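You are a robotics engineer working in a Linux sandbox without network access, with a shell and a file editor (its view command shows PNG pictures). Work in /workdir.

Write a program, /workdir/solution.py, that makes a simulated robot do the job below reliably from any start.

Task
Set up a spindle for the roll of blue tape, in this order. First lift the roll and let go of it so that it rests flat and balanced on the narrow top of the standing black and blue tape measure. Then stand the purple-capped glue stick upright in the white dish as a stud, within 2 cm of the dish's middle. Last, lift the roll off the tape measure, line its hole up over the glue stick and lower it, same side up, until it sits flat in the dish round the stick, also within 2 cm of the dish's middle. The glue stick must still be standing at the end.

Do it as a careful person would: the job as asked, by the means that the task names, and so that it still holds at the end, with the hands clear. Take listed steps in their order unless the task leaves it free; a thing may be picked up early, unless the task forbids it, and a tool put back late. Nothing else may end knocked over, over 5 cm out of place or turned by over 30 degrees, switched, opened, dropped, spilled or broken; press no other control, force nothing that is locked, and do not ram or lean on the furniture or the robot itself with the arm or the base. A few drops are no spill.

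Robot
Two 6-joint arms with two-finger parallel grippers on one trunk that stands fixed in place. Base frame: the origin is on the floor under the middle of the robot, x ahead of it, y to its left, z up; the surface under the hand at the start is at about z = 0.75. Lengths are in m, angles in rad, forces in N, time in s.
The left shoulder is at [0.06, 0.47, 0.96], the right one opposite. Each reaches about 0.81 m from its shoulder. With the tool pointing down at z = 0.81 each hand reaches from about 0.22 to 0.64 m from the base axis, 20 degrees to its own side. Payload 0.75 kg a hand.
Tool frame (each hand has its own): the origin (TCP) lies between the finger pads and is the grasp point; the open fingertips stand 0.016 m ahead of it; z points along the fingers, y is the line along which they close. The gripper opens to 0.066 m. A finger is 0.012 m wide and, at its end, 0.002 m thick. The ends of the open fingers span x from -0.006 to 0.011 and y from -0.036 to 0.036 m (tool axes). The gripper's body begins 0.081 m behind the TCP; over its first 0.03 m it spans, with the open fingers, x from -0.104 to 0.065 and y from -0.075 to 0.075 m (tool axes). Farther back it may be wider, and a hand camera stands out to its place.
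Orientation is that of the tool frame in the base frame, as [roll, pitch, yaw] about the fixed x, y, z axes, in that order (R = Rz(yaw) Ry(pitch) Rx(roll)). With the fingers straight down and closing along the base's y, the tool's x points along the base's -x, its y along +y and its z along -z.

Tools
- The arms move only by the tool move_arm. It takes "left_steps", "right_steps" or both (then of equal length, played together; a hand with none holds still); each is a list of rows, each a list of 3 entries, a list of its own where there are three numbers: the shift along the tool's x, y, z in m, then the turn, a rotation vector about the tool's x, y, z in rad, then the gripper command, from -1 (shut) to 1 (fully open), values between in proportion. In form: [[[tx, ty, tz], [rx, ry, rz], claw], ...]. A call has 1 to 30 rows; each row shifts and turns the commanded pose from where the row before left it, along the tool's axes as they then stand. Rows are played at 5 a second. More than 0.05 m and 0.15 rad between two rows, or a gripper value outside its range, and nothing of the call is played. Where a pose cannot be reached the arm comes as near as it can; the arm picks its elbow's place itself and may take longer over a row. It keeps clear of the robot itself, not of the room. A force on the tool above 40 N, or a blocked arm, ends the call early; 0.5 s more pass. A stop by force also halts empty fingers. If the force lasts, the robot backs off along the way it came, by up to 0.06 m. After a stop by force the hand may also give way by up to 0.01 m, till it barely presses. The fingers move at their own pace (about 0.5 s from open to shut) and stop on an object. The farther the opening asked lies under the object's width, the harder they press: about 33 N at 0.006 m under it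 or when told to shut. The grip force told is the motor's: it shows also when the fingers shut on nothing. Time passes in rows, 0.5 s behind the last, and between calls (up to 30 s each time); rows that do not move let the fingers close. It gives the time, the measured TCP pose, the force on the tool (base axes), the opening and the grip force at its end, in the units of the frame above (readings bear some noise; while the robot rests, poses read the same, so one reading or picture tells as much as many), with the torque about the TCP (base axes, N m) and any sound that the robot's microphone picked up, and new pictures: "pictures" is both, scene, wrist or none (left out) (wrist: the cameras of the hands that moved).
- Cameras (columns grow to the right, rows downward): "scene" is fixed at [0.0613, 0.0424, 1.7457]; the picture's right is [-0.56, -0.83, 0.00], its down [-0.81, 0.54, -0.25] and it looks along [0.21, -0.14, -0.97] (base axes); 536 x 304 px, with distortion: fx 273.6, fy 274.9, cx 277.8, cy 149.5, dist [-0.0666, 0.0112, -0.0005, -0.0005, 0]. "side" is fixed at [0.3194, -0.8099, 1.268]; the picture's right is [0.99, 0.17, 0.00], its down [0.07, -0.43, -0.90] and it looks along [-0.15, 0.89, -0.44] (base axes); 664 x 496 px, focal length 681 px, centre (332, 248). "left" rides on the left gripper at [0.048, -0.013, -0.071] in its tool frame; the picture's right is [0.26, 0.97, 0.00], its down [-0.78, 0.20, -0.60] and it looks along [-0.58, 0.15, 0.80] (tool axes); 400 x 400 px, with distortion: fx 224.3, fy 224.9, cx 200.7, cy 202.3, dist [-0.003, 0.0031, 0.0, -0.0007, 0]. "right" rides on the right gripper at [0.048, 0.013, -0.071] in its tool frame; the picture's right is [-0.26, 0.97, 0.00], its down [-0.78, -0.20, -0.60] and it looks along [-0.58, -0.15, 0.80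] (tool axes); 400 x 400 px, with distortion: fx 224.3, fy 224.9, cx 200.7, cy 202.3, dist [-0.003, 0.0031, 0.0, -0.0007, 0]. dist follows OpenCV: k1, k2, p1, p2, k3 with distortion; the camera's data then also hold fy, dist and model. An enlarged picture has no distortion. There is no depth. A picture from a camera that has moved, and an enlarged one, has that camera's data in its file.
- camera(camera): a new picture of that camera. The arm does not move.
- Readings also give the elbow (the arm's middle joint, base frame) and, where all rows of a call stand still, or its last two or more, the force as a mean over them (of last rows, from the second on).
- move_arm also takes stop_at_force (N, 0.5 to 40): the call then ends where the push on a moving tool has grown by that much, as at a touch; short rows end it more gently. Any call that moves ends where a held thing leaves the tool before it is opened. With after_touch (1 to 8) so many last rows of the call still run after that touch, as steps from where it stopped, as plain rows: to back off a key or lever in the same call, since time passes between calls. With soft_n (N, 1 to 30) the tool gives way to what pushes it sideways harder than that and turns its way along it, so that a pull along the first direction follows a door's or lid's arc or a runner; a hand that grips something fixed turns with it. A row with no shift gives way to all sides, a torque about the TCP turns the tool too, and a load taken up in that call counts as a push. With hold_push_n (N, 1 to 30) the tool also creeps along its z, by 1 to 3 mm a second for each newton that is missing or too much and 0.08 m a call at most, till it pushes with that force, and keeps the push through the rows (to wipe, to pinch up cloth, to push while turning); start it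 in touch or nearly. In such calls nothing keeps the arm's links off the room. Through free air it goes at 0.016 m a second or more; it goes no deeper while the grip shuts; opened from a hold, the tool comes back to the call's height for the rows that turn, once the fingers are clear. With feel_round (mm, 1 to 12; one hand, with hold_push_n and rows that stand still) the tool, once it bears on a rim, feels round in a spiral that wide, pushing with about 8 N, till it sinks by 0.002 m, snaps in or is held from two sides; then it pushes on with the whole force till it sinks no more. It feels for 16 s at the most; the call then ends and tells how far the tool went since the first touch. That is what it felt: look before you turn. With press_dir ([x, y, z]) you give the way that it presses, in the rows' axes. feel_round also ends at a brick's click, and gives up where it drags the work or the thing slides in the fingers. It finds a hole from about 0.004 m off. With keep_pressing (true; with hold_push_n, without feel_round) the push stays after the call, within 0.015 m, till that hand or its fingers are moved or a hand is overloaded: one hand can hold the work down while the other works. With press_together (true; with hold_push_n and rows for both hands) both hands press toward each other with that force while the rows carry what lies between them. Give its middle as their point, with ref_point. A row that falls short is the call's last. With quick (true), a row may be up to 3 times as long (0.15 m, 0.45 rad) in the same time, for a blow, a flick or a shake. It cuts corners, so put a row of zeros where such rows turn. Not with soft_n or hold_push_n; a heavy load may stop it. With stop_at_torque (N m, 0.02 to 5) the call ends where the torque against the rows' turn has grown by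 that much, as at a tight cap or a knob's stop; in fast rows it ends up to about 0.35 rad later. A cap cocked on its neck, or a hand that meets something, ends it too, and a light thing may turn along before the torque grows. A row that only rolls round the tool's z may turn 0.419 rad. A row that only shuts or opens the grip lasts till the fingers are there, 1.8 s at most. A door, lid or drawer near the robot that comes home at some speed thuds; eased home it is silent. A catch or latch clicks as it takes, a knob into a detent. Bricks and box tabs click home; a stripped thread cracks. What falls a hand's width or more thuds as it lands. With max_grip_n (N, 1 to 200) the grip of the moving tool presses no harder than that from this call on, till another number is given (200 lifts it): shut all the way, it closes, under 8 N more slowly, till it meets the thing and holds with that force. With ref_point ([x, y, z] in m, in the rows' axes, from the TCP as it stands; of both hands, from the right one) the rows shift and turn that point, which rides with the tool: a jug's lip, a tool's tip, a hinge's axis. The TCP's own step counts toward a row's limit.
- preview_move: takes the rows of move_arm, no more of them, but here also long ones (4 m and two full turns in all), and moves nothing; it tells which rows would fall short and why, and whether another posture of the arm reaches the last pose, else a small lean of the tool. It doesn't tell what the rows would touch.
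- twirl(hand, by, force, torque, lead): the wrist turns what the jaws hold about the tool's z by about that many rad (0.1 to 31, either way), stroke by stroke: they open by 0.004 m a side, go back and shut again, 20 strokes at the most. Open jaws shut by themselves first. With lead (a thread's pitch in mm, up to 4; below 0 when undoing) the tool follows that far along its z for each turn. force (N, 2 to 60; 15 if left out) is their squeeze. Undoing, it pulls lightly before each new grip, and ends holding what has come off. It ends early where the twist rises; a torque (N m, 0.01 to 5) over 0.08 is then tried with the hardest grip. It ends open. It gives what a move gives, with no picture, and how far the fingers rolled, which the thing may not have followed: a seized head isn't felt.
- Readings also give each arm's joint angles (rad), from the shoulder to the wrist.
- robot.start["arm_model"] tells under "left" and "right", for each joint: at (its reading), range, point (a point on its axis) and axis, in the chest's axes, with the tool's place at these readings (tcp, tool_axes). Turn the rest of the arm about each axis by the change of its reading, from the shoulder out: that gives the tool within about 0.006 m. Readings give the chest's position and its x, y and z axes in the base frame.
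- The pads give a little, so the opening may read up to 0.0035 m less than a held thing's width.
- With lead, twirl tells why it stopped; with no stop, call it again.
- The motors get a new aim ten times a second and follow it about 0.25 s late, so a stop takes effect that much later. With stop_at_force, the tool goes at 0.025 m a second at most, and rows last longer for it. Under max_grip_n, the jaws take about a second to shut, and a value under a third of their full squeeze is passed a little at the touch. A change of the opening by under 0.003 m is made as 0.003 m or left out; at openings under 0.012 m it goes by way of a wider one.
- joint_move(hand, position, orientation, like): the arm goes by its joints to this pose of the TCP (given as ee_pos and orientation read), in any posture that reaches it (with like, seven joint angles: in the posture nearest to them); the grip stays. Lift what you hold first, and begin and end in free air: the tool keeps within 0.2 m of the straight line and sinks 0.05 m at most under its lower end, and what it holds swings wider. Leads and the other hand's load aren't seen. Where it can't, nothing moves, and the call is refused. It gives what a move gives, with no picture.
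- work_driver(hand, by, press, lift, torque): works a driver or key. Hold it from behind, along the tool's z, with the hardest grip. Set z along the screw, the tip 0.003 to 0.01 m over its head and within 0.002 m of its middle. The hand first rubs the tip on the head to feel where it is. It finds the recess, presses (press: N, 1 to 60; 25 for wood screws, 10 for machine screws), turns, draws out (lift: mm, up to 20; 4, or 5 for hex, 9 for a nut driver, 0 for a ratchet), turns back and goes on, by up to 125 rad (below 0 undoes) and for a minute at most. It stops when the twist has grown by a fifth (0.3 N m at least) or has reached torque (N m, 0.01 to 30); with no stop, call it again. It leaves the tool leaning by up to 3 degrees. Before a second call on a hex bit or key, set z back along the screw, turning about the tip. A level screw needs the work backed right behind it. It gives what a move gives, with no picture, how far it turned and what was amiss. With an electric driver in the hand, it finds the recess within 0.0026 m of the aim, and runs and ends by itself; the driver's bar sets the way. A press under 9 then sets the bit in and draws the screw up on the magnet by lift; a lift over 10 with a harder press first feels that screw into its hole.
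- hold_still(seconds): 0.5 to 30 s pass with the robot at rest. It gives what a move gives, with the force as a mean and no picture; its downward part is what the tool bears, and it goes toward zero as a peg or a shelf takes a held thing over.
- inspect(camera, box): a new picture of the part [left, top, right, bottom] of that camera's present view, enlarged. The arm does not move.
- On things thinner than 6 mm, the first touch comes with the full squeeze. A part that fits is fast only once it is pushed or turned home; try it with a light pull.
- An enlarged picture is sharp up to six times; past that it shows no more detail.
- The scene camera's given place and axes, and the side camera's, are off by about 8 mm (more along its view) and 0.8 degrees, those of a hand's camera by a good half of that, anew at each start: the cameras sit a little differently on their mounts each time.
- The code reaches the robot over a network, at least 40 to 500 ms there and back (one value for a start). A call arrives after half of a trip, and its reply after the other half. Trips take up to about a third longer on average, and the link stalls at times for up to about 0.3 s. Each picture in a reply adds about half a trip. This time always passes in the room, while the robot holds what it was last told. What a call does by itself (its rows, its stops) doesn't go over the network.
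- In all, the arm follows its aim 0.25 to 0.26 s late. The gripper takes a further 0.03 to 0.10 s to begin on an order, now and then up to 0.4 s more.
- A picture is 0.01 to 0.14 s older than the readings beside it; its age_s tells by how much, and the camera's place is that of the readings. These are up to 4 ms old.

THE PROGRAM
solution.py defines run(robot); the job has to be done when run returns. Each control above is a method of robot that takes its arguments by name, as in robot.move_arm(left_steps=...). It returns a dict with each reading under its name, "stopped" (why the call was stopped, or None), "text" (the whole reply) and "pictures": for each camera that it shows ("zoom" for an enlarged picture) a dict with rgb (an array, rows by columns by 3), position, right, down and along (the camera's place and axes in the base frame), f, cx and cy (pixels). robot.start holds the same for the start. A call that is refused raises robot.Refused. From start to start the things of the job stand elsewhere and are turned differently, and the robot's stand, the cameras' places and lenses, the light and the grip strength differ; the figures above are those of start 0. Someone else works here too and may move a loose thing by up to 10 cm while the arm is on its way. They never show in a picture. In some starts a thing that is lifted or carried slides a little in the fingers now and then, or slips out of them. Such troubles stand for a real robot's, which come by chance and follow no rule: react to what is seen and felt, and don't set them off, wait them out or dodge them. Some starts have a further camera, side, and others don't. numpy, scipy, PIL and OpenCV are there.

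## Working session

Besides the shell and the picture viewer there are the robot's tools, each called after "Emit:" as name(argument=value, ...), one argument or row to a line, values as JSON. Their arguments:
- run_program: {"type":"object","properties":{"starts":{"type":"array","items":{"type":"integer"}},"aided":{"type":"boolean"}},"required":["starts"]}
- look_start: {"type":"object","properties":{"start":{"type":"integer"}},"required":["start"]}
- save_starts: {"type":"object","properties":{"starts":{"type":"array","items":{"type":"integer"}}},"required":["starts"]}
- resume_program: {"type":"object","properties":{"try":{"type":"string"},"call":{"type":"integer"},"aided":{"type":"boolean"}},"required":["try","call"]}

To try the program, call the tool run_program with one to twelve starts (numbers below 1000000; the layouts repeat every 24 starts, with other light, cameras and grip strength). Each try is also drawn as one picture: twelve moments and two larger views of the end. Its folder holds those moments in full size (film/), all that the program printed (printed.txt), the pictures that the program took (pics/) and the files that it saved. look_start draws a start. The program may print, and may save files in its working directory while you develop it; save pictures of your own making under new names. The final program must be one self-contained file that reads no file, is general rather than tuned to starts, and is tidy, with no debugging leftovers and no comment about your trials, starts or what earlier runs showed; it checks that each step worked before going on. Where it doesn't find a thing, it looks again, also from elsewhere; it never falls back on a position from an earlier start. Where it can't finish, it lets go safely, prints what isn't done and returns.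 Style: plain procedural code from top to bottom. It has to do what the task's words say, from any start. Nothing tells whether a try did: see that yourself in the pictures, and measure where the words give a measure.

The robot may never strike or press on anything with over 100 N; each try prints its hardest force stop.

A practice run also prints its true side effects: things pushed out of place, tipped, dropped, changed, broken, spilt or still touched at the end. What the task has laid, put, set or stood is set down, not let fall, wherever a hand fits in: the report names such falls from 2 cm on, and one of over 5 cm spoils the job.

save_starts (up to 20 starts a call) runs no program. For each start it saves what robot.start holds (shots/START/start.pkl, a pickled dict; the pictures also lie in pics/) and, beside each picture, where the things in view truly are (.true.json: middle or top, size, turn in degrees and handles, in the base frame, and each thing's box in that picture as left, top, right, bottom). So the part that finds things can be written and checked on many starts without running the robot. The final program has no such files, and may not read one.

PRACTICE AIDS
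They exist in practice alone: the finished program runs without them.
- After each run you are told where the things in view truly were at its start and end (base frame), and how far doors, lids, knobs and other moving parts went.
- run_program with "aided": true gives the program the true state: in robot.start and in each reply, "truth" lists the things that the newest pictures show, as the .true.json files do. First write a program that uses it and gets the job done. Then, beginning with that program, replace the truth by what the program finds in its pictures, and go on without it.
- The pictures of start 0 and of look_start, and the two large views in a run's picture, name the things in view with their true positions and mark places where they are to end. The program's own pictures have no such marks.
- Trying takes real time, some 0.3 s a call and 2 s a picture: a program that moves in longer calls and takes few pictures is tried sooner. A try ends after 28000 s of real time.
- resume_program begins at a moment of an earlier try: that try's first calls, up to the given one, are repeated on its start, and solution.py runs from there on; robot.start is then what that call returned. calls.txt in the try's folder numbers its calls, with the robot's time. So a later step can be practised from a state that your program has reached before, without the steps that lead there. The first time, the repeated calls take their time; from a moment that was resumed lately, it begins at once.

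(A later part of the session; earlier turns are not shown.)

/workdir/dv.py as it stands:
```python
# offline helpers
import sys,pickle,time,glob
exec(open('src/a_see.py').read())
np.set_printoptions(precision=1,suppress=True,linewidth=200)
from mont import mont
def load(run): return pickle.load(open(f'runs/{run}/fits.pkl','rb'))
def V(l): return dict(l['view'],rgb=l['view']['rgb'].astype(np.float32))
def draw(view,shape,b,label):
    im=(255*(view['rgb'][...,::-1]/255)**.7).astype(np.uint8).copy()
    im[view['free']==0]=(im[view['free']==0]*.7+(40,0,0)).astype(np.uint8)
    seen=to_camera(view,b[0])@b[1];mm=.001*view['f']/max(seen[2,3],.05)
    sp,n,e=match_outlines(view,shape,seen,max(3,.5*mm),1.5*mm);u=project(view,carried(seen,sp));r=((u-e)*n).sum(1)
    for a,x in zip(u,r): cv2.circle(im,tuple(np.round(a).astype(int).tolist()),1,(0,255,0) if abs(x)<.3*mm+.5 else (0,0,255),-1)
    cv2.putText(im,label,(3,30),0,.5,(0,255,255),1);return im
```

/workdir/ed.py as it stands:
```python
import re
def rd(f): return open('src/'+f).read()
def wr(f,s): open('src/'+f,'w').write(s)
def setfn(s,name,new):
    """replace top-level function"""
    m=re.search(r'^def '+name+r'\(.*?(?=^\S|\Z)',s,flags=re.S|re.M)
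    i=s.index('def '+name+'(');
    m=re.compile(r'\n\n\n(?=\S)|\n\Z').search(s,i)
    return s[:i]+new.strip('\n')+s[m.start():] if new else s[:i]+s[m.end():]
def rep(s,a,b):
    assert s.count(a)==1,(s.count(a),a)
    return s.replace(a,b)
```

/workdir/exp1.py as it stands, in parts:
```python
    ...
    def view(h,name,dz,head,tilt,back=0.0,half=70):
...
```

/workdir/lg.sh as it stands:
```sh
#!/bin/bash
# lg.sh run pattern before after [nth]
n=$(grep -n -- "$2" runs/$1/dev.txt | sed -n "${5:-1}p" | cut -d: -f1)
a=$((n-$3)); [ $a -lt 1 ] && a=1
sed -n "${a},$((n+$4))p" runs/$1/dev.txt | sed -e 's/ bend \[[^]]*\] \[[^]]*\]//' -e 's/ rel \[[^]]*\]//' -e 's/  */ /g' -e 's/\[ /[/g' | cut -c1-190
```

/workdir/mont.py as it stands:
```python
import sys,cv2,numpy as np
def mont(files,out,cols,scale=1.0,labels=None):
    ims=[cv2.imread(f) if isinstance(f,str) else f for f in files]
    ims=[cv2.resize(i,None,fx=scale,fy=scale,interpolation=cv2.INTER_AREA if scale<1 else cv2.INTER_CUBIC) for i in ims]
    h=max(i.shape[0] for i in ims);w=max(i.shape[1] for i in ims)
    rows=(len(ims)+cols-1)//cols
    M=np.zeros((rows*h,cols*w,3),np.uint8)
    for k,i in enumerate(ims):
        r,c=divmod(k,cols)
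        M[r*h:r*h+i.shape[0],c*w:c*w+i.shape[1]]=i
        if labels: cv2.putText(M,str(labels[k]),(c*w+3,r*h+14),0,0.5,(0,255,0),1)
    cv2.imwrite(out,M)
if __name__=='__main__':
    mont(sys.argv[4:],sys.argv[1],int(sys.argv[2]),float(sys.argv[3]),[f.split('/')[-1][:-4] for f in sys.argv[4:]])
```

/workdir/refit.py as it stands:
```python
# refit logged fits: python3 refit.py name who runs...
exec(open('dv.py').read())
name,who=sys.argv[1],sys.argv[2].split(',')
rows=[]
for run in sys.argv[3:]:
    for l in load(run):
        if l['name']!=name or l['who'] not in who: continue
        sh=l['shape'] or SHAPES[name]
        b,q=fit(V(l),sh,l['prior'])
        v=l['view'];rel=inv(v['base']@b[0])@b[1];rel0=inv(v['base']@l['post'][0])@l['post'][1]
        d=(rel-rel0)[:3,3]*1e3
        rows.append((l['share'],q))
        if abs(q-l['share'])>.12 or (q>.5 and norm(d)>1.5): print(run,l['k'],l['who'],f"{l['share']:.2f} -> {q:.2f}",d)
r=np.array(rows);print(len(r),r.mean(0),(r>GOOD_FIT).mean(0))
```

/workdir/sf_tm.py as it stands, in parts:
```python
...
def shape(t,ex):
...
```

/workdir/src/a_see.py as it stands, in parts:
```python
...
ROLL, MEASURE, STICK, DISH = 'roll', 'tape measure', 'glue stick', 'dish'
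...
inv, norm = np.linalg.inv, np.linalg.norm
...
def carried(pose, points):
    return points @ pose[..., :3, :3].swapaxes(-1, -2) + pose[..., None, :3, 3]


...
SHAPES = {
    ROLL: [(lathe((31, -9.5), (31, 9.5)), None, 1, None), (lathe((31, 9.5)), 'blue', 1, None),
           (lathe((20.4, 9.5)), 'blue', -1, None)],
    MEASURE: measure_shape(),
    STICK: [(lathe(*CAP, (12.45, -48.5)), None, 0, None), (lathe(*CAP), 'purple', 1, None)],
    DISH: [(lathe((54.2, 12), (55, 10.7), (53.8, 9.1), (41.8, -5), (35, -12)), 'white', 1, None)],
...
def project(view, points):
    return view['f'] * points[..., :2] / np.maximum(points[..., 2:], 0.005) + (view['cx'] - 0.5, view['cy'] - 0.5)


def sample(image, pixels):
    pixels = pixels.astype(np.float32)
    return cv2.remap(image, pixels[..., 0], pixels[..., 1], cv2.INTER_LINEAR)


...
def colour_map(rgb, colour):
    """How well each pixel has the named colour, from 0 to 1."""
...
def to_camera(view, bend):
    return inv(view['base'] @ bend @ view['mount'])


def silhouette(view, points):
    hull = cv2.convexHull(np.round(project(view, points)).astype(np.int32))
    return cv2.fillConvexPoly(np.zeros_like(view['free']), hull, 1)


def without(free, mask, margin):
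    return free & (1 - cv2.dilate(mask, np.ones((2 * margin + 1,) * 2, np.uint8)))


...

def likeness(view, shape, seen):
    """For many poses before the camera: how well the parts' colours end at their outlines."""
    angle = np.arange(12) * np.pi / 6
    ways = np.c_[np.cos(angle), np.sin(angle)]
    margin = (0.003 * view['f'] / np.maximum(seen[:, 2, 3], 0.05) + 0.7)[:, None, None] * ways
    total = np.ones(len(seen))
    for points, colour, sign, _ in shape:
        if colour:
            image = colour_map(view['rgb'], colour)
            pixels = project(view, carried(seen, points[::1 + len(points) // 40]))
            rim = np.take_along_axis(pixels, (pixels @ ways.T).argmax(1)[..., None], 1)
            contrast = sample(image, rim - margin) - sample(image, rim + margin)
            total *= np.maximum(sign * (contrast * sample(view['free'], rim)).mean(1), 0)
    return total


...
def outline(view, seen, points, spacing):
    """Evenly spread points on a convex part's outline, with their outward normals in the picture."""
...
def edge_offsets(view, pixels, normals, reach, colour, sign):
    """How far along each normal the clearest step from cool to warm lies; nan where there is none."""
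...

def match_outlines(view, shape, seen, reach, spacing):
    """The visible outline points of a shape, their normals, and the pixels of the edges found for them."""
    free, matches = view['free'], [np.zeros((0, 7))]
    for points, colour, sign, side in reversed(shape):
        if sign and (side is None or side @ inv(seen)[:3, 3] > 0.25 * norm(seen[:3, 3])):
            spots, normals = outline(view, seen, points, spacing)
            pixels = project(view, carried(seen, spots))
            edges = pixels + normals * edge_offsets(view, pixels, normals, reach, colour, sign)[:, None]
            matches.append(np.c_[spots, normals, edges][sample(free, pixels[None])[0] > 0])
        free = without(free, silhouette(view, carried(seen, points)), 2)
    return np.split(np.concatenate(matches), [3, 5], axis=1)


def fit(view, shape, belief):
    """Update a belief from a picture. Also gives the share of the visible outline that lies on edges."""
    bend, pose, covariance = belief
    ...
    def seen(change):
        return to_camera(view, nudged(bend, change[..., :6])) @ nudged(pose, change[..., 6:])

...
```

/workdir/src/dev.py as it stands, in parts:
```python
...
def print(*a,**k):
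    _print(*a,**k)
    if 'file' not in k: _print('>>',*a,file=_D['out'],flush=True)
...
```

```bash
cd /workdir; for s in 3 6 8 9; do echo == $s; grep -n '^>>\|STOPPED\|SOUND' runs/013_start$s/dev.txt | cut -c1-160; grep 'follow\|check_grasp\|confirm' runs/013_start$s/dev.txt | grep 'q=0\.[0-5]' | cut -c1-60; done; ./lg.sh 013_start6 "not where it was" 28 2 | cut -c1-150; ./lg.sh 013_start8 "NO NEAR" 16 1 | cut -c1-170
```

```text
== 3
17:>> roll by left cost 0.81 lean 20
77:>> touch at -0.4
89:>> roll put on tape measure: off [ 2.3 -0.1 -0.7] mm, tilt 2.8
100:>> glue stick by right cost 0.00 lean 0
168:>> touch at 2.1
183:>> glue stick put on dish: off [1.1 0.6 1.6] mm, tilt 0.7
194:>> roll by left cost 0.18 lean 5
246:>> touch at -0.2
263:>> roll put on None: off [ 2.6 -2.2 -0.6] mm, tilt 0.9
276:>> roll by right cost 0.00 lean 0
345:>> touch at 1.2
362:>> roll put on glue stick: off [ 0.7 -1.5  0.2] mm, tilt 0.3
377:>> done 3
  fit103 c295 follow glue stick q=0.00 pose [ 389.9 -171.3  
  fit105 c298 follow glue stick q=0.57 pose [ 390.  -171.5  
== 6
30:>> roll by left cost 0.00 lean 0
85:>> Trying again: the tape measure is not where it was.
118:>> Trying again: the tape measure is not where it was.
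154:>> touch at -1.9
166:>> roll put on tape measure: off [ 1.4 -0.9 -1.5] mm, tilt 2.5
177:>> glue stick by right cost 0.91 lean 25
249:>> touch at 0.9
266:>> glue stick put on dish: off [2.8 3.5 0.6] mm, tilt 0.3
277:>> roll by left cost 0.88 lean 25
342:>> touch at -0.4
361:>> roll put on glue stick: off [-1.5 -2.4  0.3] mm, tilt 0.2
378:>> done 3
  fit88 c109 follow tape measure q=0.52 pose [396.9 167.  78
  fit108 c164 check_grasp glue stick q=0.59 pose [ 1.6 -0.7 
== 8
20:>> roll by left cost 0.52 lean 15
32:>> Trying again: the roll is not where it was.
54:>> roll by left cost 0.17 lean 5
95:>> Trying again: the tape measure has moved.
129:>> touch at -0.1
142:>> roll put on tape measure: off [ 2.2 -0.9 -0.4] mm, tilt 3.5
151:>> glue stick by right cost 0.17 lean 5
216:>> touch at 1.3
232:>> glue stick put on dish: off [0.9 0.2 1.2] mm, tilt 1.0
241:>> roll by left cost 0.17 lean 5
287:>> touch at 0.4
305:>> roll put on None: off [ 1.9 -1.3  0.1] mm, tilt 0.6
318:>> roll by right cost 0.17 lean 5
369:>> NO NEAR SIGHTING
387:>> touch at -0.4
406:>> roll put on glue stick: off [ 1.3  0.8 -0.3] mm, tilt 0.3
422:>> done 3
  fit18 c28 follow roll q=0.10 pose [402.4  39.5 759.5] tilt
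  fit54 c110 follow tape measure q=0.52 pose [425.2 193.  78
  fit122 c334 follow glue stick q=0.34 pose [ 457.9 -113.9  
  fit124 c337 follow glue stick q=0.54 pose [ 457.9 -113.9  
== 9
c61 t57 rise l at [323. 45.4 816. ] err [-2.6 0.1 -2.7] rot [0.1 0.7 -0. ] gap 60.9 F [-1.4 -0.2 -8.2]
c62 t58 rise l at [324.2 43.6 835.6] err [-0.5 0.2 -0.4] rot [0.1 0.1 -0.1] gap 60.9 F [-1.1 0.7 -8.4]
c63 t59 rise l at [324.6 42.7 855.4] err [0.5 0. -0.2] rot [0.1 0.1 -0.1] gap 60.9 F [-1.7 0.1 -8.5]
c64 t60 rise l at [324.1 43.8 877.9] err [-0.7 0.2 2.5] rot [-0.1 -0.3 -0.1] gap 60.9 F [5.4 -0.3 -7.2]
c65 t61 rise l at [324.6 43.6 896.6] err [-0.3 0.5 -1.3] rot [-0.2 0.1 -0.1] gap 60.9 F [-0.5 0.9 -8.3]
 fit24 c66 check_grasp roll q=1.00 pose [0.9 0.1 13.9] tilt 179.8 d [-0. 0. 0.] T[66] [322. 44. 883.] tilt 0 yaw 57.0
c67 t64 travel l at [424.5 223.2 905. ] err [3.1 -5.9 3.5] rot [-1.2 -0.3 0.3] gap 60.9 F [15.9 -1.3 -2.6]
 fit25 c68 check_grasp roll q=0.97 pose [0.9 0.1 14. ] tilt 179.8 d [-0. -0. 0.] T[68] [422. 224. 891.] tilt 1 yaw 72.0
 fit26 c70 search tape measure q=0.20 pose [395. 167.6 783. ] tilt 0.0 d [-2.7 -1.3 0.2] T[70] [393. 168. 783.] tilt 1 yaw 41.0
 fit27 c70 search tape measure q=0.21 pose [390.9 177.5 783. ] tilt 0.0 d [-8.2 -5.9 -1. ] T[70] [393. 168. 783.] tilt 1 yaw 41.0
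 fit28 c70 search tape measure q=0.14 pose [357.5 185.9 783. ] tilt 0.0 d [3.2 0.3 -0.9] T[70] [393. 168. 783.] tilt 1 yaw 41.0
 fit29 c71 search tape measure q=0.21 pose [394.5 172.8 783. ] tilt 0.0 d [2.4 0.6 -0.2] T[71] [393. 168. 783.] tilt 1 yaw 41.0
 fit30 c71 search tape measure q=0.25 pose [380.7 184.4 783. ] tilt 0.0 d [-3. -1.2 1.4] T[71] [393. 168. 783.] tilt 1 yaw 41.0
 fit31 c71 search tape measure q=0.16 pose [356.8 184.2 783. ] tilt 0.0 d [3.4 -1.2 0.3] T[71] [393. 168. 783.] tilt 1 yaw 41.0
 fit32 c72 search tape measure q=0.21 pose [395.5 167.9 783. ] tilt 0.0 d [-1. -2.5 0.2] T[72] [393. 168. 783.] tilt 1 yaw 41.0
 fit33 c72 search tape measure q=0.20 pose [389.7 179.5 783. ] tilt 0.0 d [-3.2 -1.2 -1.5] T[72] [393. 168. 783.] tilt 1 yaw 41.0
 fit34 c72 search tape measure q=0.17 pose [356.6 184.7 783. ] tilt 0.0 d [2.1 -1.5 0.4] T[72] [393. 168. 783.] tilt 1 yaw 41.0
c73 t68 travel l at [341.6 83.9 913.8] err [-3.2 2. 12.3] rot [0.7 -1.5 -0.2] gap 60.9 F [-16.3 0. -3.8]
 fit35 c74 check_grasp roll q=0.99 pose [0.9 0.1 14.2] tilt 179.8 d [0. 0. 0.3] T[74] [339. 84. 900.] tilt 2 yaw 67.0
 fit36 c76 search tape measure q=0.39 pose [391. 171.2 783. ] tilt 0.0 d [1.2 -4.4 -3.6] T[76] [393. 168. 783.] tilt 1 yaw 41.0
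 fit37 c76 search tape measure q=0.14 pose [412.7 167. 783. ] tilt 0.0 d [-1.7 0.2 0.1] T[76] [393. 168. 783.] tilt 1 yaw 41.0
 fit38 c76 search tape measure q=0.20 pose [393. 184.4 783. ] tilt 0.0 d [-5.6 -2.9 1.7] T[76] [393. 168. 783.] tilt 1 yaw 41.0
 fit39 c77 search tape measure q=0.33 pose [391.2 172.2 783. ] tilt 0.0 d [-0.1 -3.5 -2.5] T[77] [393. 168. 783.] tilt 1 yaw 41.0
 fit40 c77 search tape measure q=0.15 pose [411.2 164.5 783. ] tilt 0.0 d [-1.2 -0.6 -1.9] T[77] [393. 168. 783.] tilt 1 yaw 41.0
 fit41 c77 search tape measure q=0.18 pose [391.7 181.7 783. ] tilt 0.0 d [-9. -6.7 -0. ] T[77] [393. 168. 783.] tilt 1 yaw 41.0
 fit42 c78 search tape measure q=0.34 pose [391.8 170.6 783. ] tilt 0.0 d [-0.9 -5. -5. ] T[78] [393. 168. 783.] tilt 1 yaw 41.0
 fit43 c78 search tape measure q=0.14 pose [414.4 166.2 783. ] tilt 0.0 d [1.6 -0.1 0.5] T[78] [393. 168. 783.] tilt 1 yaw 41.0
 fit44 c78 search tape measure q=0.20 pose [390.8 179.3 783. ] tilt 0.0 d [-10.2 -11.5 0.4] T[78] [393. 168. 783.] tilt 1 yaw 41.0
>> Trying again: the tape measure is not where it was.
c80 t75 travel l at [299.8 499.1 1022.6] err [-0.3 -0.9 -7.4] rot [-0.9 1.3 -0. ] gap 60.0 F [0.6 -0.3 -8.5]
 fit45 c82 search dish q=0.94 pose [434. 2.7 761.9] tilt 0.1 d [1.7 3.4 16.2] T[82] [450. 13. 762.] tilt 0 yaw -82.0
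 fit116 c324 search glue stick q=0.86 pose [458. -113.9 806. ] tilt 0.0 d [3.2 3.5 -1.6] T[324] [452. -107. 806.] tilt 0 yaw -108.0
 fit117 c324 search glue stick q=0.86 pose [462.1 -116.6 806. ] tilt 0.0 d [6.4 18. -0.9] T[324] [452. -107. 806.] tilt 0 yaw -108.0
 fit118 c324 search glue stick q=0.87 pose [453.2 -115.5 806. ] tilt 0.0 d [-12.1 -1.6 -0.9] T[324] [452. -107. 806.] tilt 0 yaw -108.0
c325 t375 travel r at [486.7 -189.5 915.3] err [-0.4 0.3 -21.9] rot [-0. 2.4 -0.4] gap 59.2 F [24.7 0.9 0.7]
c326 t376 travel r at [487. -189.2 937.6] err [-0. 0.4 0.4] rot [-0. -0.3 -0. ] gap 59.2 F [23.7 0.6 1.5]
 fit119 c327 check_grasp roll q=0.98 pose [0.7 -0.1 14.1] tilt 175.7 d [0. -0. -0.] T[327] [485. -188. 925.] tilt 1 yaw 175.0
 fit120 c328 follow glue stick q=0.90 pose [457.8 -113.7 806. ] tilt 0.0 d [-1.5 2. -1.2] T[328] [452. -107. 806.] tilt 0 yaw -108.0
c329 t378 travel r at [456.2 -112.7 955.8] err [-1.6 -3.8 17.8] rot [-0.5 -1.9 0.1] gap 59.2 F [-21.2 -0.8 -5.3]
c330 t380 sink r at [455. -108.6 936.6] err [0.3 0. 0.8] rot [-0.1 -0. -0. ] gap 59.2 F [-23.7 -1.3 -4.1]
c331 t381 sink r at [455.3 -107.6 920.4] err [1.2 0.6 3.8] rot [-0.1 -0.3 0.1] gap 59.2 F [3.9 -1.4 6.6]
c332 t382 sink r at [454.2 -108.3 912.6] err [-0.1 0.8 -0.4] rot [-0.2 -0.1 0.1] gap 59.2 F [4.6 -0.6 4.9]
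 fit121 c333 check_grasp roll q=0.95 pose [0.7 -0.1 14.2] tilt 175.7 d [0. 0. 0.1] T[333] [452. -107. 899.] tilt 1 yaw 174.0
 fit122 c334 follow glue stick q=0.34 pose [457.9 -113.9 806. ] tilt 0.0 d [0.5 -0.5 0. ] T[334] [452. -107. 806.] tilt 0 yaw -108.0
c335 t384 sink r at [454.2 -107.7 896.9] err [0.3 1.2 0.9] rot [0.3 0.1 0. ] gap 59.2 F [4.3 1.1 6.4]
 fit123 c336 check_grasp roll q=0.94 pose [0.7 -0.1 14.2] tilt 175.7 d [0. -0. -0.] T[336] [451. -106. 883.] tilt 1 yaw 174.0
 fit124 c337 follow glue stick q=0.54 pose [457.9 -113.9 806. ] tilt 0.0 d [-0. -0.5 -0. ] T[337] [452. -107. 806.] tilt 0 yaw -108.0
>> NO NEAR SIGHTING
c338 t386 line_up short -0.5 r at [454.4 -108.7 894.9] err [-0.3 0.4 113.9] rot [0.3 0.1 0. ] gap 59.2 F [4.6 0.4 5.4]
```

```bash
cd /workdir; R=runs/013_start6; S=runs/013_start8; T=runs/013_start3; python3 mont.py v/a.png 4 1 $R/d026.jpg $R/d036.jpg $R/d088.jpg $S/d054.jpg $S/d122.jpg $S/d124.jpg $T/d103.jpg $T/d105.jpg; cat runs/013_start9/dev.txt | cut -c1-150 | head -20; python3 mont.py v/b.png 6 0.6 runs/013_start9/d00*.jpg
```

```text
c1 t1 calibrate l at [409.  318.5 973.5] err [ 0.6 -0.2 -1.3] rot [-0.1  0.3 -0.1] gap 65.9 F [10.4  0.1  3.9]
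  fit0 c3 calibrate other q=0.77 pose [ 4.9 -0.4  2.1] tilt 0.0 rel [ 4.9 -0.4  2.1] d [ 4.9 -0.4  2.1] bend [-0.  0. -0.] [-0. -0.  0.] 
c4 t3 calibrate l at [409.4 318.8 973.2] err [ 0.2  0.4 -0.2] rot [ 0.   0.1 -0.1] gap 65.9 F [10.8  0.7  3.8]
  fit1 c6 calibrate other q=0.39 pose [ 4.8 -0.4  2.4] tilt 0.0 rel [ 4.8 -0.4  2.4] d [ 4.8 -0.4  2.4] bend [-0.  0. -0.] [-0. -0.  0.] 
c7 t6 calibrate l at [407.9 319.2 976.4] err [-1.8 -0.3  3.6] rot [ 0.3 -0.9  0.2] gap 40.0 F [-15.5  -1.6  -5. ]
  fit2 c9 calibrate other q=0.60 pose [ 3.4 -1.1  5.5] tilt 0.0 rel [ 3.4 -1.1  5.5] d [ 3.4 -1.1  5.5] bend [-0.  0. -0.] [-0. -0.  0.] 
c10 t8 calibrate l at [407.8 319.2 976.7] err [-0.4 -0.3 -0.3] rot [-0.1 -0.2 -0.2] gap 65.9 F [-16.1  -1.6  -5.1]
  fit3 c12 calibrate other q=0.63 pose [ 2.  -1.1  9.1] tilt 0.0 rel [ 2.  -1.1  9.1] d [ 2.  -1.1  9.1] bend [-0.  0. -0.] [ 0.  0. -0.] 
c13 t11 calibrate l at [410.2 318.4 968.5] err [ 2.4  0.5 -8.2] rot [-0.   1.7 -0.1] gap 40.0 F [15.5 -0.   2.1]
  fit4 c15 calibrate other q=0.73 pose [ 4.9 -0.4  2. ] tilt 0.0 rel [ 4.9 -0.4  2. ] d [ 4.9 -0.4  2. ] bend [-0.  0. -0.] [-0. -0.  0.] 
c16 t14 calibrate l at [409.1 318.5 968.6] err [-0.5  0.2 -0.1] rot [ 0.1  0.1 -0.1] gap 65.9 F [14.3  0.2  1.4]
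  fit5 c18 calibrate other q=0.40 pose [-16.   -4.9  -2.6] tilt 0.0 rel [-16.   -4.9  -2.6] d [-16.   -4.9  -2.6] bend [0. 0. 0.] [-0.  0. -0.] 
Traceback (most recent call last):
  File "solution.py", line 892, in run
    try: _run(_Spy(robot))
         ~~~~^^^^^^^^^^^^^
  File "solution.py", line 813, in run
    calibrate(w, hand)
    ~~~~~~~~~^^^^^^^^^
  File "solution.py", line 469, in calibrate
```

View /workdir/v/a.png

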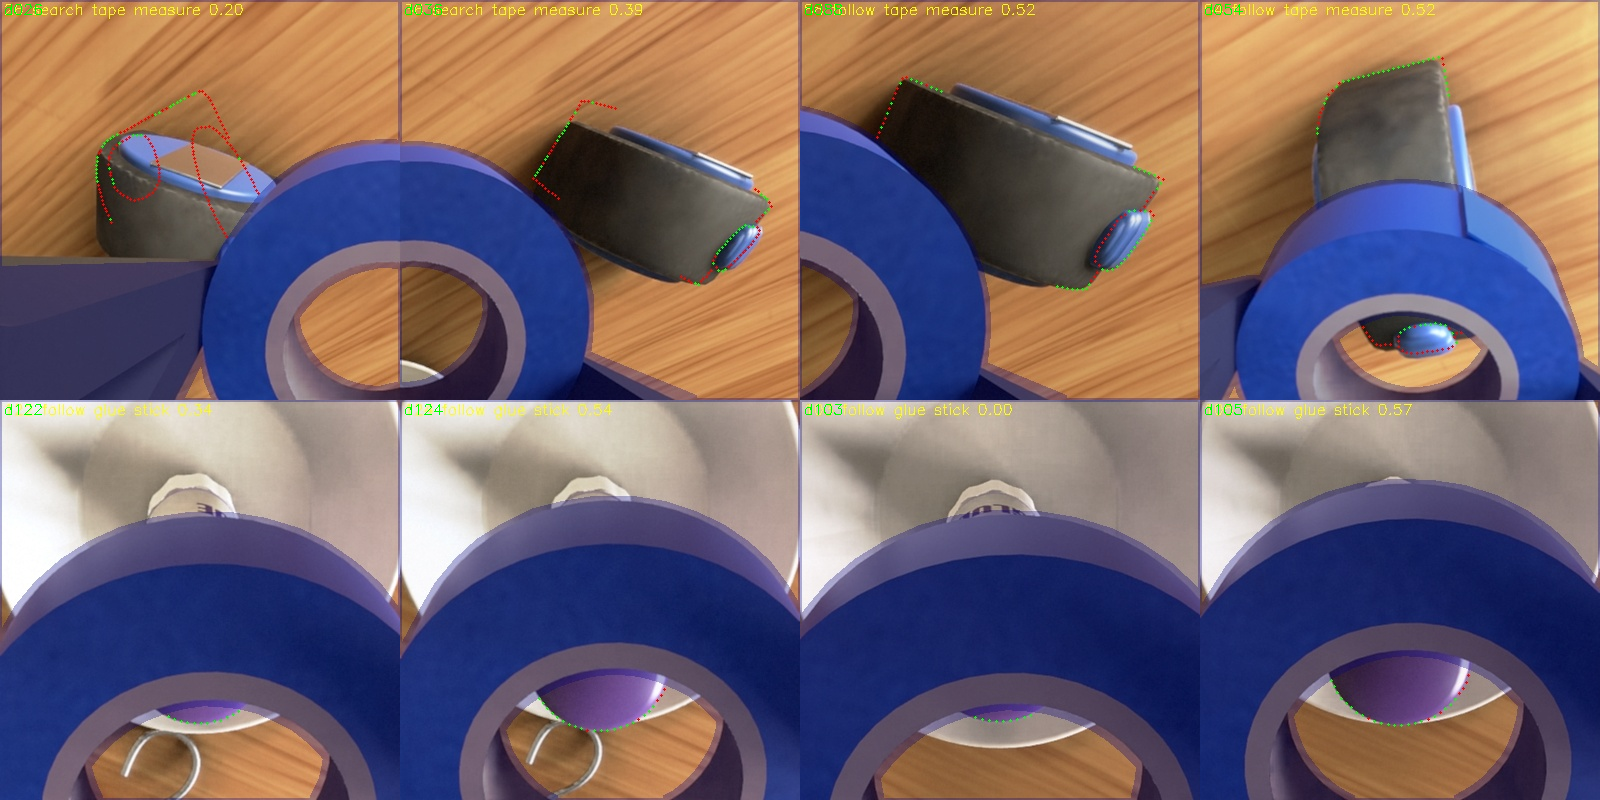

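View /workdir/v/b.png

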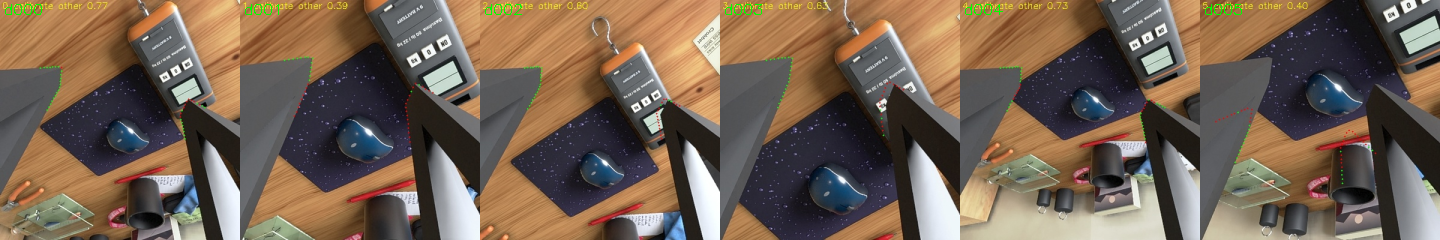

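```bash
cd /workdir; cat > e1.py <<'E'
exec(open('ed.py').read())
s=rd('a_see.py')
s=setfn(s,'match_outlines','''
def match_outlines(view, shape, seen, reach, spacing):
    """The visible outline points of a shape, their normals, and the pixels of the edges found for them."""
    free, matches = view['free'], [np.zeros((0, 7))]
    core = silhouette(view, carried(seen, shape[0][0]))
    for points, colour, sign, side in reversed(shape):
        if sign:
            shown = free if faces(seen, points, side) else without(free, core, 1)
            spots, normals = outline(view, seen, points, spacing)
            pixels = project(view, carried(seen, spots))
            edges = pixels + normals * edge_offsets(view, pixels, normals, reach, colour, sign)[:, None]
            matches.append(np.c_[spots, normals, edges][sample(shown, pixels[None])[0] > 0])
        free = without(free, silhouette(view, carried(seen, points)), 2)
    return np.split(np.concatenate(matches), [3, 5], axis=1)
''')
s=setfn(s,'likeness','''
def faces(seen, points, side):
    """Whether a part that shows from one side only has that side toward the camera."""
    ray = inv(seen)[..., :3, 3] - points.mean(0)
    return side is None or ray @ side > 0.15 * norm(ray, axis=-1)


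def likeness(view, shape, seen):
    """For many poses before the camera: how well the parts' colours end at their outlines."""
    angle = np.arange(12) * np.pi / 6
    ways = np.c_[np.cos(angle), np.sin(angle)]
    margin = (0.003 * view['f'] / np.maximum(seen[:, 2, 3], 0.05) + 0.7)[:, None, None] * ways
    total = np.ones(len(seen))
    for points, colour, sign, side in shape:
        if colour:
            image = colour_map(view['rgb'], colour)
            pixels = project(view, carried(seen, points[::1 + len(points) // 40]))
            rim = np.take_along_axis(pixels, (pixels @ ways.T).argmax(1)[..., None], 1)
            contrast = sign * (sample(image, rim - margin) - sample(image, rim + margin))
            shown = (sample(view['free'], rim).T * faces(seen, points, side)).T
            total *= np.maximum(np.where(shown, contrast, 0.3 * (side is not None)).mean(1), 0)
    return total
''')
wr('a_see.py',s)
E
python3 e1.py; time python3 refit.py "tape measure" follow 013_start{1,2,3,6,8} 012_start2 011_start{1,2,4,5} 2>&1 | tail -60
```

```text
013_start1 66 follow 0.54 -> 0.58 [ 0.6 -0.8 -1.3]
013_start1 70 follow 0.70 -> 0.65 [ -1.1 -10.2  -0.1]
013_start2 29 follow 0.61 -> 0.43 [-6.5 12.2  2.7]
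013_start2 194 follow 0.65 -> 0.61 [-7.1 11.   0.7]
013_start2 384 follow 0.76 -> 0.58 [-0.2  0.7  0.1]
013_start2 386 follow 0.75 -> 0.62 [-4.1 14.1 -0. ]
013_start3 23 follow 0.60 -> 0.67 [-0.8  0.5 -1.3]
013_start3 27 follow 0.77 -> 0.77 [  7.7 -13.8  -2.8]
013_start6 92 follow 0.70 -> 0.63 [ 3.7 14.6  0. ]
013_start8 52 follow 0.79 -> 0.62 [16.9  4.8 -1.5]
013_start8 54 follow 0.52 -> 0.16 [-17.3  -4.4   1.1]
Traceback (most recent call last):
  File "/workdir/refit.py", line 6, in <module>
    for l in load(run):
             ~~~~^^^^^
  File "<string>", line 6, in load
FileNotFoundError: [Errno 2] No such file or directory: 'runs/012_start2/fits.pkl'
real	0m3.074s
user	0m4.924s
sys	0m0.490s
```

```bash
cd /workdir; ls runs/*/fits.pkl | tr '\n' ' '; cat > show.py <<'E'
# show.py out cols run:k ...   refit and draw
exec(open('dv.py').read())
ims=[];cache={}
for a in sys.argv[3:]:
    run,k=a.split(':');L=cache.setdefault(run,load(run));l=L[int(k)]
    sh=l['shape'] or SHAPES[l['name']];v=V(l);b,q=fit(v,sh,l['prior'])
    im=draw(v,sh,b,f"{a} {l['share']:.2f}>{q:.2f}");ims.append(cv2.resize(im,None,fx=480/im.shape[1],fy=480/im.shape[1]))
mont(ims,sys.argv[1],int(sys.argv[2]))
E
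python3 show.py v/a.png 4 013_start1:{34,36,66,70} 013_start2:{29,194,384,386} 013_start6:{88,92} 013_start8:{52,54}
```

```text
runs/007_start4/fits.pkl runs/007_start5/fits.pkl runs/008_start0/fits.pkl runs/008_start4/fits.pkl runs/008_start5/fits.pkl runs/008_start7/fits.pkl runs/009_start0/fits.pkl runs/009_start4/fits.pkl runs/009_start5/fits.pkl runs/009_start7/fits.pkl runs/010_start4/fits.pkl runs/010_start5/fits.pkl runs/011_start1/fits.pkl runs/011_start2/fits.pkl runs/011_start4/fits.pkl runs/011_start5/fits.pkl runs/013_start1/fits.pkl runs/013_start2/fits.pkl runs/013_start3/fits.pkl runs/013_start6/fits.pkl runs/013_start8/fits.pkl runs/013_start9/fits.pkl 
```

View /workdir/v/a.png

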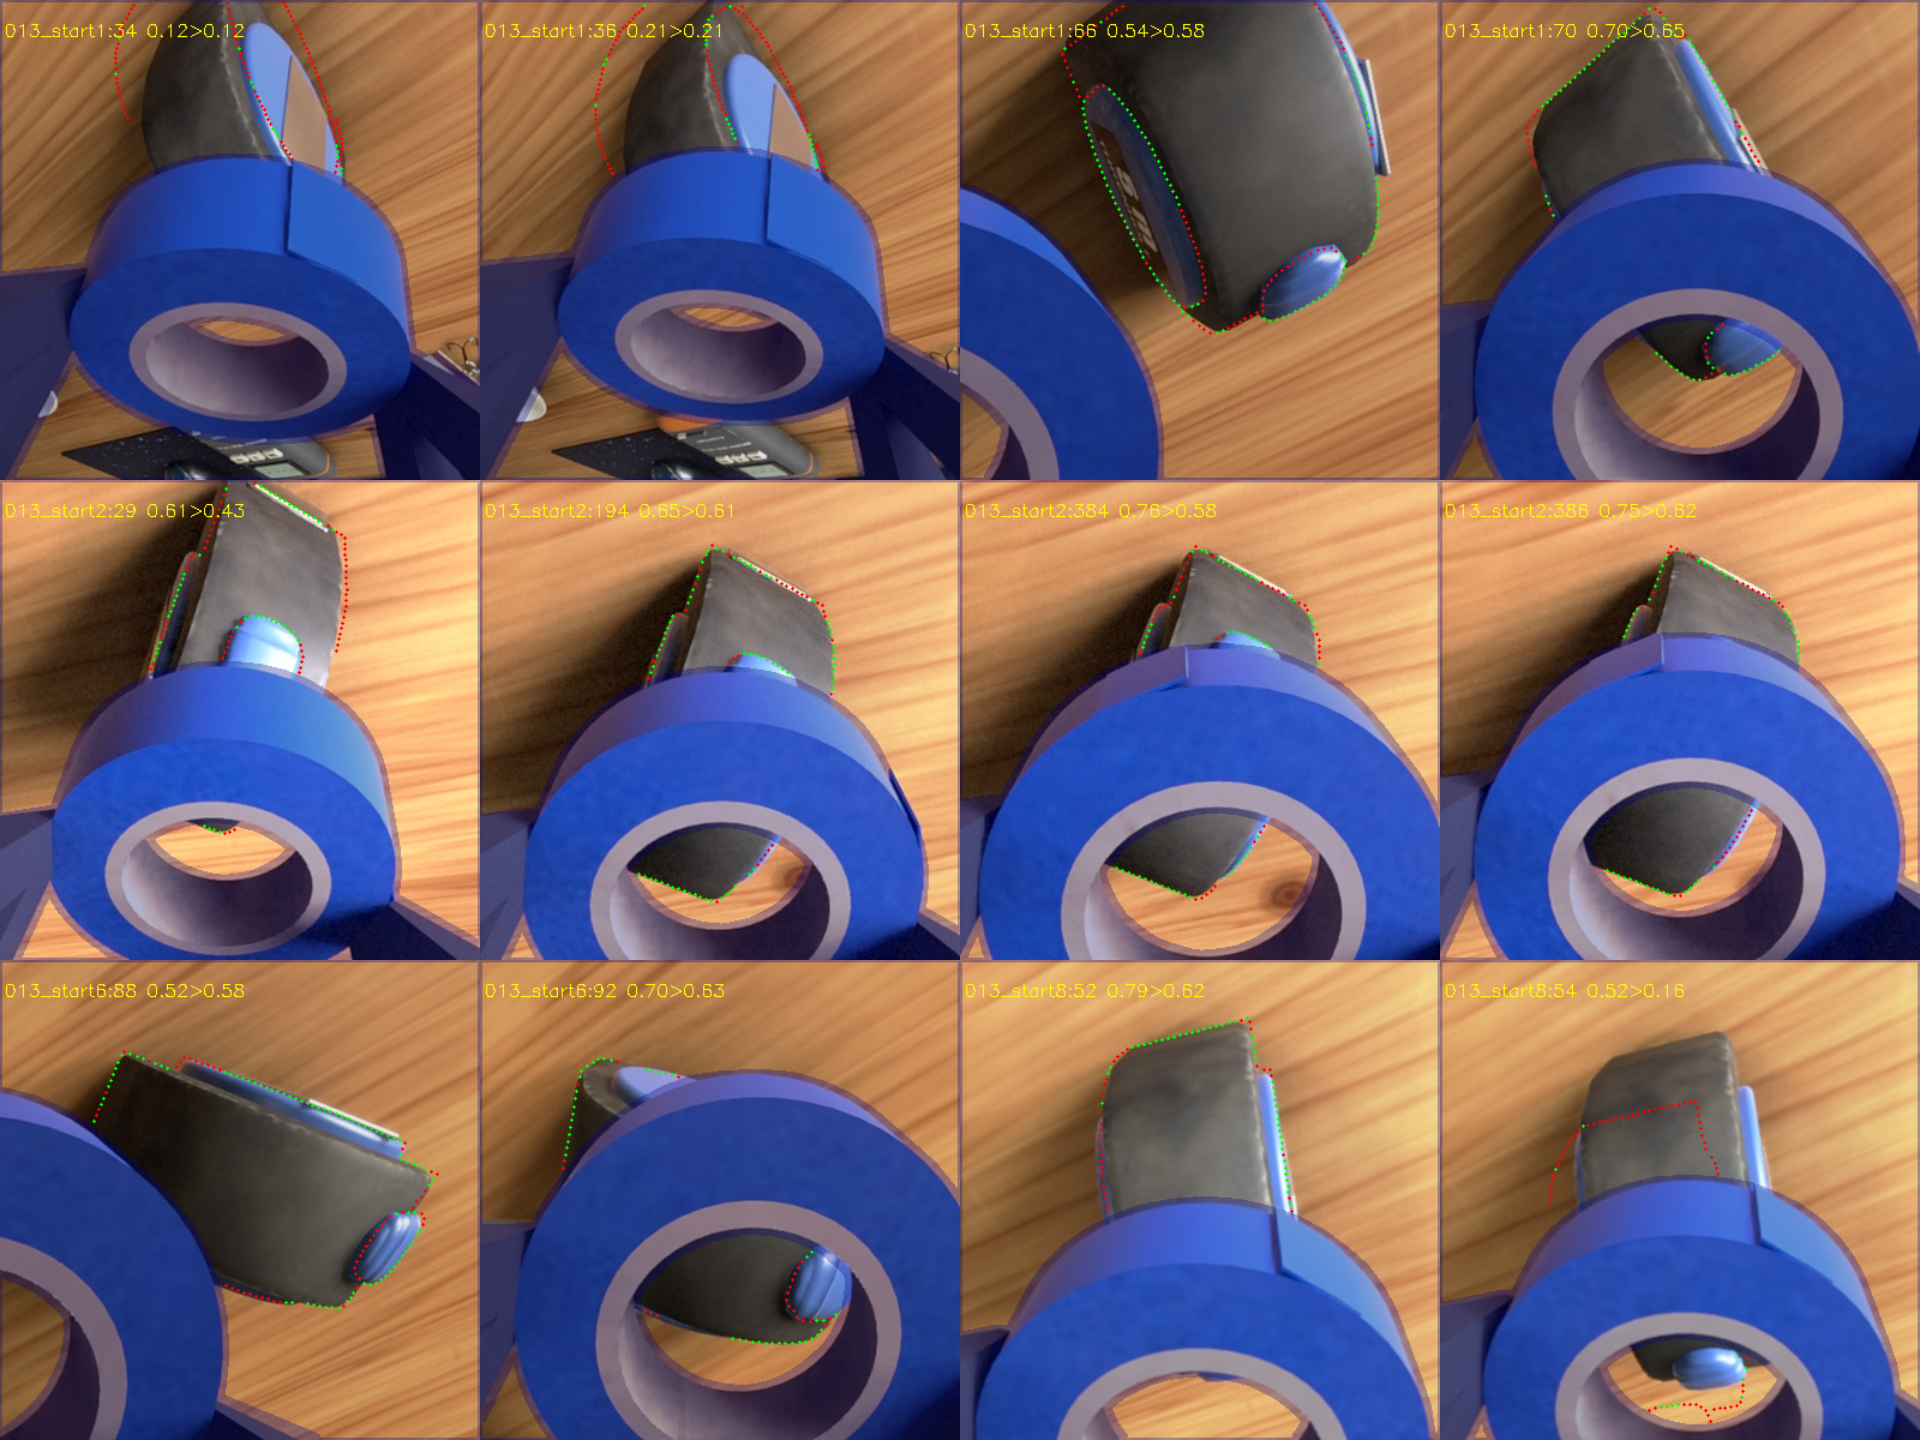

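```bash
cd /workdir; ls -t *.py | head -40; python3 - <<'E'
exec(open('dv.py').read())
import collections
n=0
for f in sorted(glob.glob('runs/*/fits.pkl')):
    L=pickle.load(open(f,'rb'))
    c=[(l['k'],round(l['share'],2)) for l in L if l['name']==MEASURE and l['view']['rgb'].shape[:2]==(400,400) and l['share']>.5]
    print(f,c)
E
```

```text
show.py
e1.py
refit.py
solution.py
ed.py
t7.py
dv.py
t6.py
t5.py
t4.py
t3.py
t2.py
t1.py
sf_tm.py
reach.py
sf_fing.py
sf_stick.py
sf_dish.py
shapefit.py
sf_roll.py
an5.py
exp4.py
an4.py
exp3.py
an3.py
vis0.py
an2.py
kin.py
exp2.py
exp1.py
explib.py
mont.py
tab.py
runs/007_start4/fits.pkl []
runs/007_start5/fits.pkl [(13, np.float64(0.72)), (15, np.float64(0.68))]
runs/008_start0/fits.pkl []
runs/008_start4/fits.pkl [(18, np.float64(0.69)), (19, np.float64(0.74)), (22, np.float64(0.75)), (24, np.float64(0.84)), (26, np.float64(0.91))]
runs/008_start5/fits.pkl []
runs/008_start7/fits.pkl []
runs/009_start0/fits.pkl [(20, np.float64(0.79)), (24, np.float64(0.68)), (26, np.float64(0.76)), (28, np.float64(0.75))]
runs/009_start4/fits.pkl [(18, np.float64(0.57)), (19, np.float64(0.76)), (22, np.float64(0.89)), (24, np.float64(0.78)), (26, np.float64(0.83))]
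runs/009_start5/fits.pkl [(19, np.float64(0.77)), (23, np.float64(0.78)), (25, np.float64(0.66))]
runs/009_start7/fits.pkl [(19, np.float64(0.77)), (23, np.float64(0.75)), (25, np.float64(0.77)), (27, np.float64(0.87))]
runs/010_start4/fits.pkl [(27, np.float64(0.75)), (31, np.float64(0.91)), (33, np.float64(0.81)), (35, np.float64(0.83)), (147, np.float64(0.54)), (171, np.float64(0.67)), (175, np.float64(0.8)), (177, np.float64(0.82)), (179, np.float64(0.81))]
runs/010_start5/fits.pkl [(31, np.float64(0.79)), (35, np.float64(0.78)), (37, np.float64(0.51))]
runs/011_start1/fits.pkl [(53, np.float64(0.76))]
runs/011_start2/fits.pkl [(21, np.float64(0.68)), (25, np.float64(0.71)), (27, np.float64(0.51)), (29, np.float64(0.51))]
runs/011_start4/fits.pkl [(33, np.float64(0.76)), (34, np.float64(0.78)), (37, np.float64(0.72)), (39, np.float64(0.7)), (41, np.float64(0.8))]
runs/011_start5/fits.pkl [(21, np.float64(0.75)), (25, np.float64(0.73)), (27, np.float64(0.73)), (29, np.float64(0.51))]
runs/013_start1/fits.pkl [(30, np.float64(0.66)), (64, np.float64(0.83)), (66, np.float64(0.54)), (68, np.float64(0.54)), (70, np.float64(0.7))]
runs/013_start2/fits.pkl [(21, np.float64(0.67)), (25, np.float64(0.67)), (27, np.float64(0.53)), (29, np.float64(0.61)), (186, np.float64(0.73)), (190, np.float64(0.73)), (192, np.float64(0.58)), (194, np.float64(0.65)), (347, np.float64(0.72)), (378, np.float64(0.74)), (382, np.float64(0.66)), (384, np.float64(0.76)), (386, np.float64(0.75))]
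runs/013_start3/fits.pkl [(19, np.float64(0.67)), (23, np.float64(0.6)), (25, np.float64(0.81)), (27, np.float64(0.77))]
runs/013_start6/fits.pkl [(85, np.float64(0.8)), (88, np.float64(0.52)), (90, np.float64(0.63)), (92, np.float64(0.7))]
runs/013_start8/fits.pkl [(33, np.float64(0.72)), (46, np.float64(0.73)), (50, np.float64(0.65)), (52, np.float64(0.79)), (54, np.float64(0.52))]
runs/013_start9/fits.pkl []
```

```bash
cd /workdir; cat > tmviews.py <<'E'
exec(open('dv.py').read())
out=[]
for f in sorted(glob.glob('runs/*/fits.pkl')):
    for l in pickle.load(open(f,'rb')):
        if l['name']==MEASURE and l['view']['rgb'].shape[:2]==(400,400) and l['share']>.5 and isinstance(l['prior'],tuple) and 'mount' in l['view']:
            v=V(l);best=None
            for pr in (l['prior'],(l['post'][0],l['post'][1],l['prior'][2])):
                b,q=fit(v,SHAPES[MEASURE],pr)
                if best is None or q>best[1]: best=(b,q,pr)
            b,q,pr=best
            if q>.5: out.append(dict(id=f.split('/')[1]+':'+str(l['k']),view=l['view'],seen=to_camera(v,b[0])@b[1],q=q,prior=pr))
pickle.dump(out,open('tmviews.pkl','wb'));print(len(out))
# rectified views of both faces
ims=[]
for side in (1,-1):
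    sc=[side*inv(o['seen'])[1,3]/norm(o['seen'][:3,3]) for o in out]
    for i in np.argsort(sc)[::-1][:4]:
        o=out[i];g=np.stack(np.meshgrid(np.arange(-40,40,.2),np.arange(40,-40,-.2)),-1)/1000
        P=np.stack([g[...,0],np.full(g.shape[:2],side*.0195),g[...,1]],-1)
        im=sample(o['view']['rgb'],project(o['view'],carried(o['seen'],P.reshape(-1,3))).reshape(400,400,2))[...,::-1].copy()
        for t in range(0,400,50): cv2.line(im,(t,0),(t,400),(0,255,0),1);cv2.line(im,(0,t),(400,t),(0,255,0),1)
        ims.append(im);print(o['id'],sc[i])
mont(ims,'v/a.png',4)
E
python3 tmviews.py
```

```text
78
013_start3:19 0.6658425911300384
011_start1:53 0.5321942463351726
009_start7:19 0.5131186467777307
010_start4:171 0.4887206298882171
011_start4:34 0.6203832460586389
011_start4:33 0.6165318387528065
009_start4:22 0.42294884825673085
008_start4:22 0.41973014531299774
```

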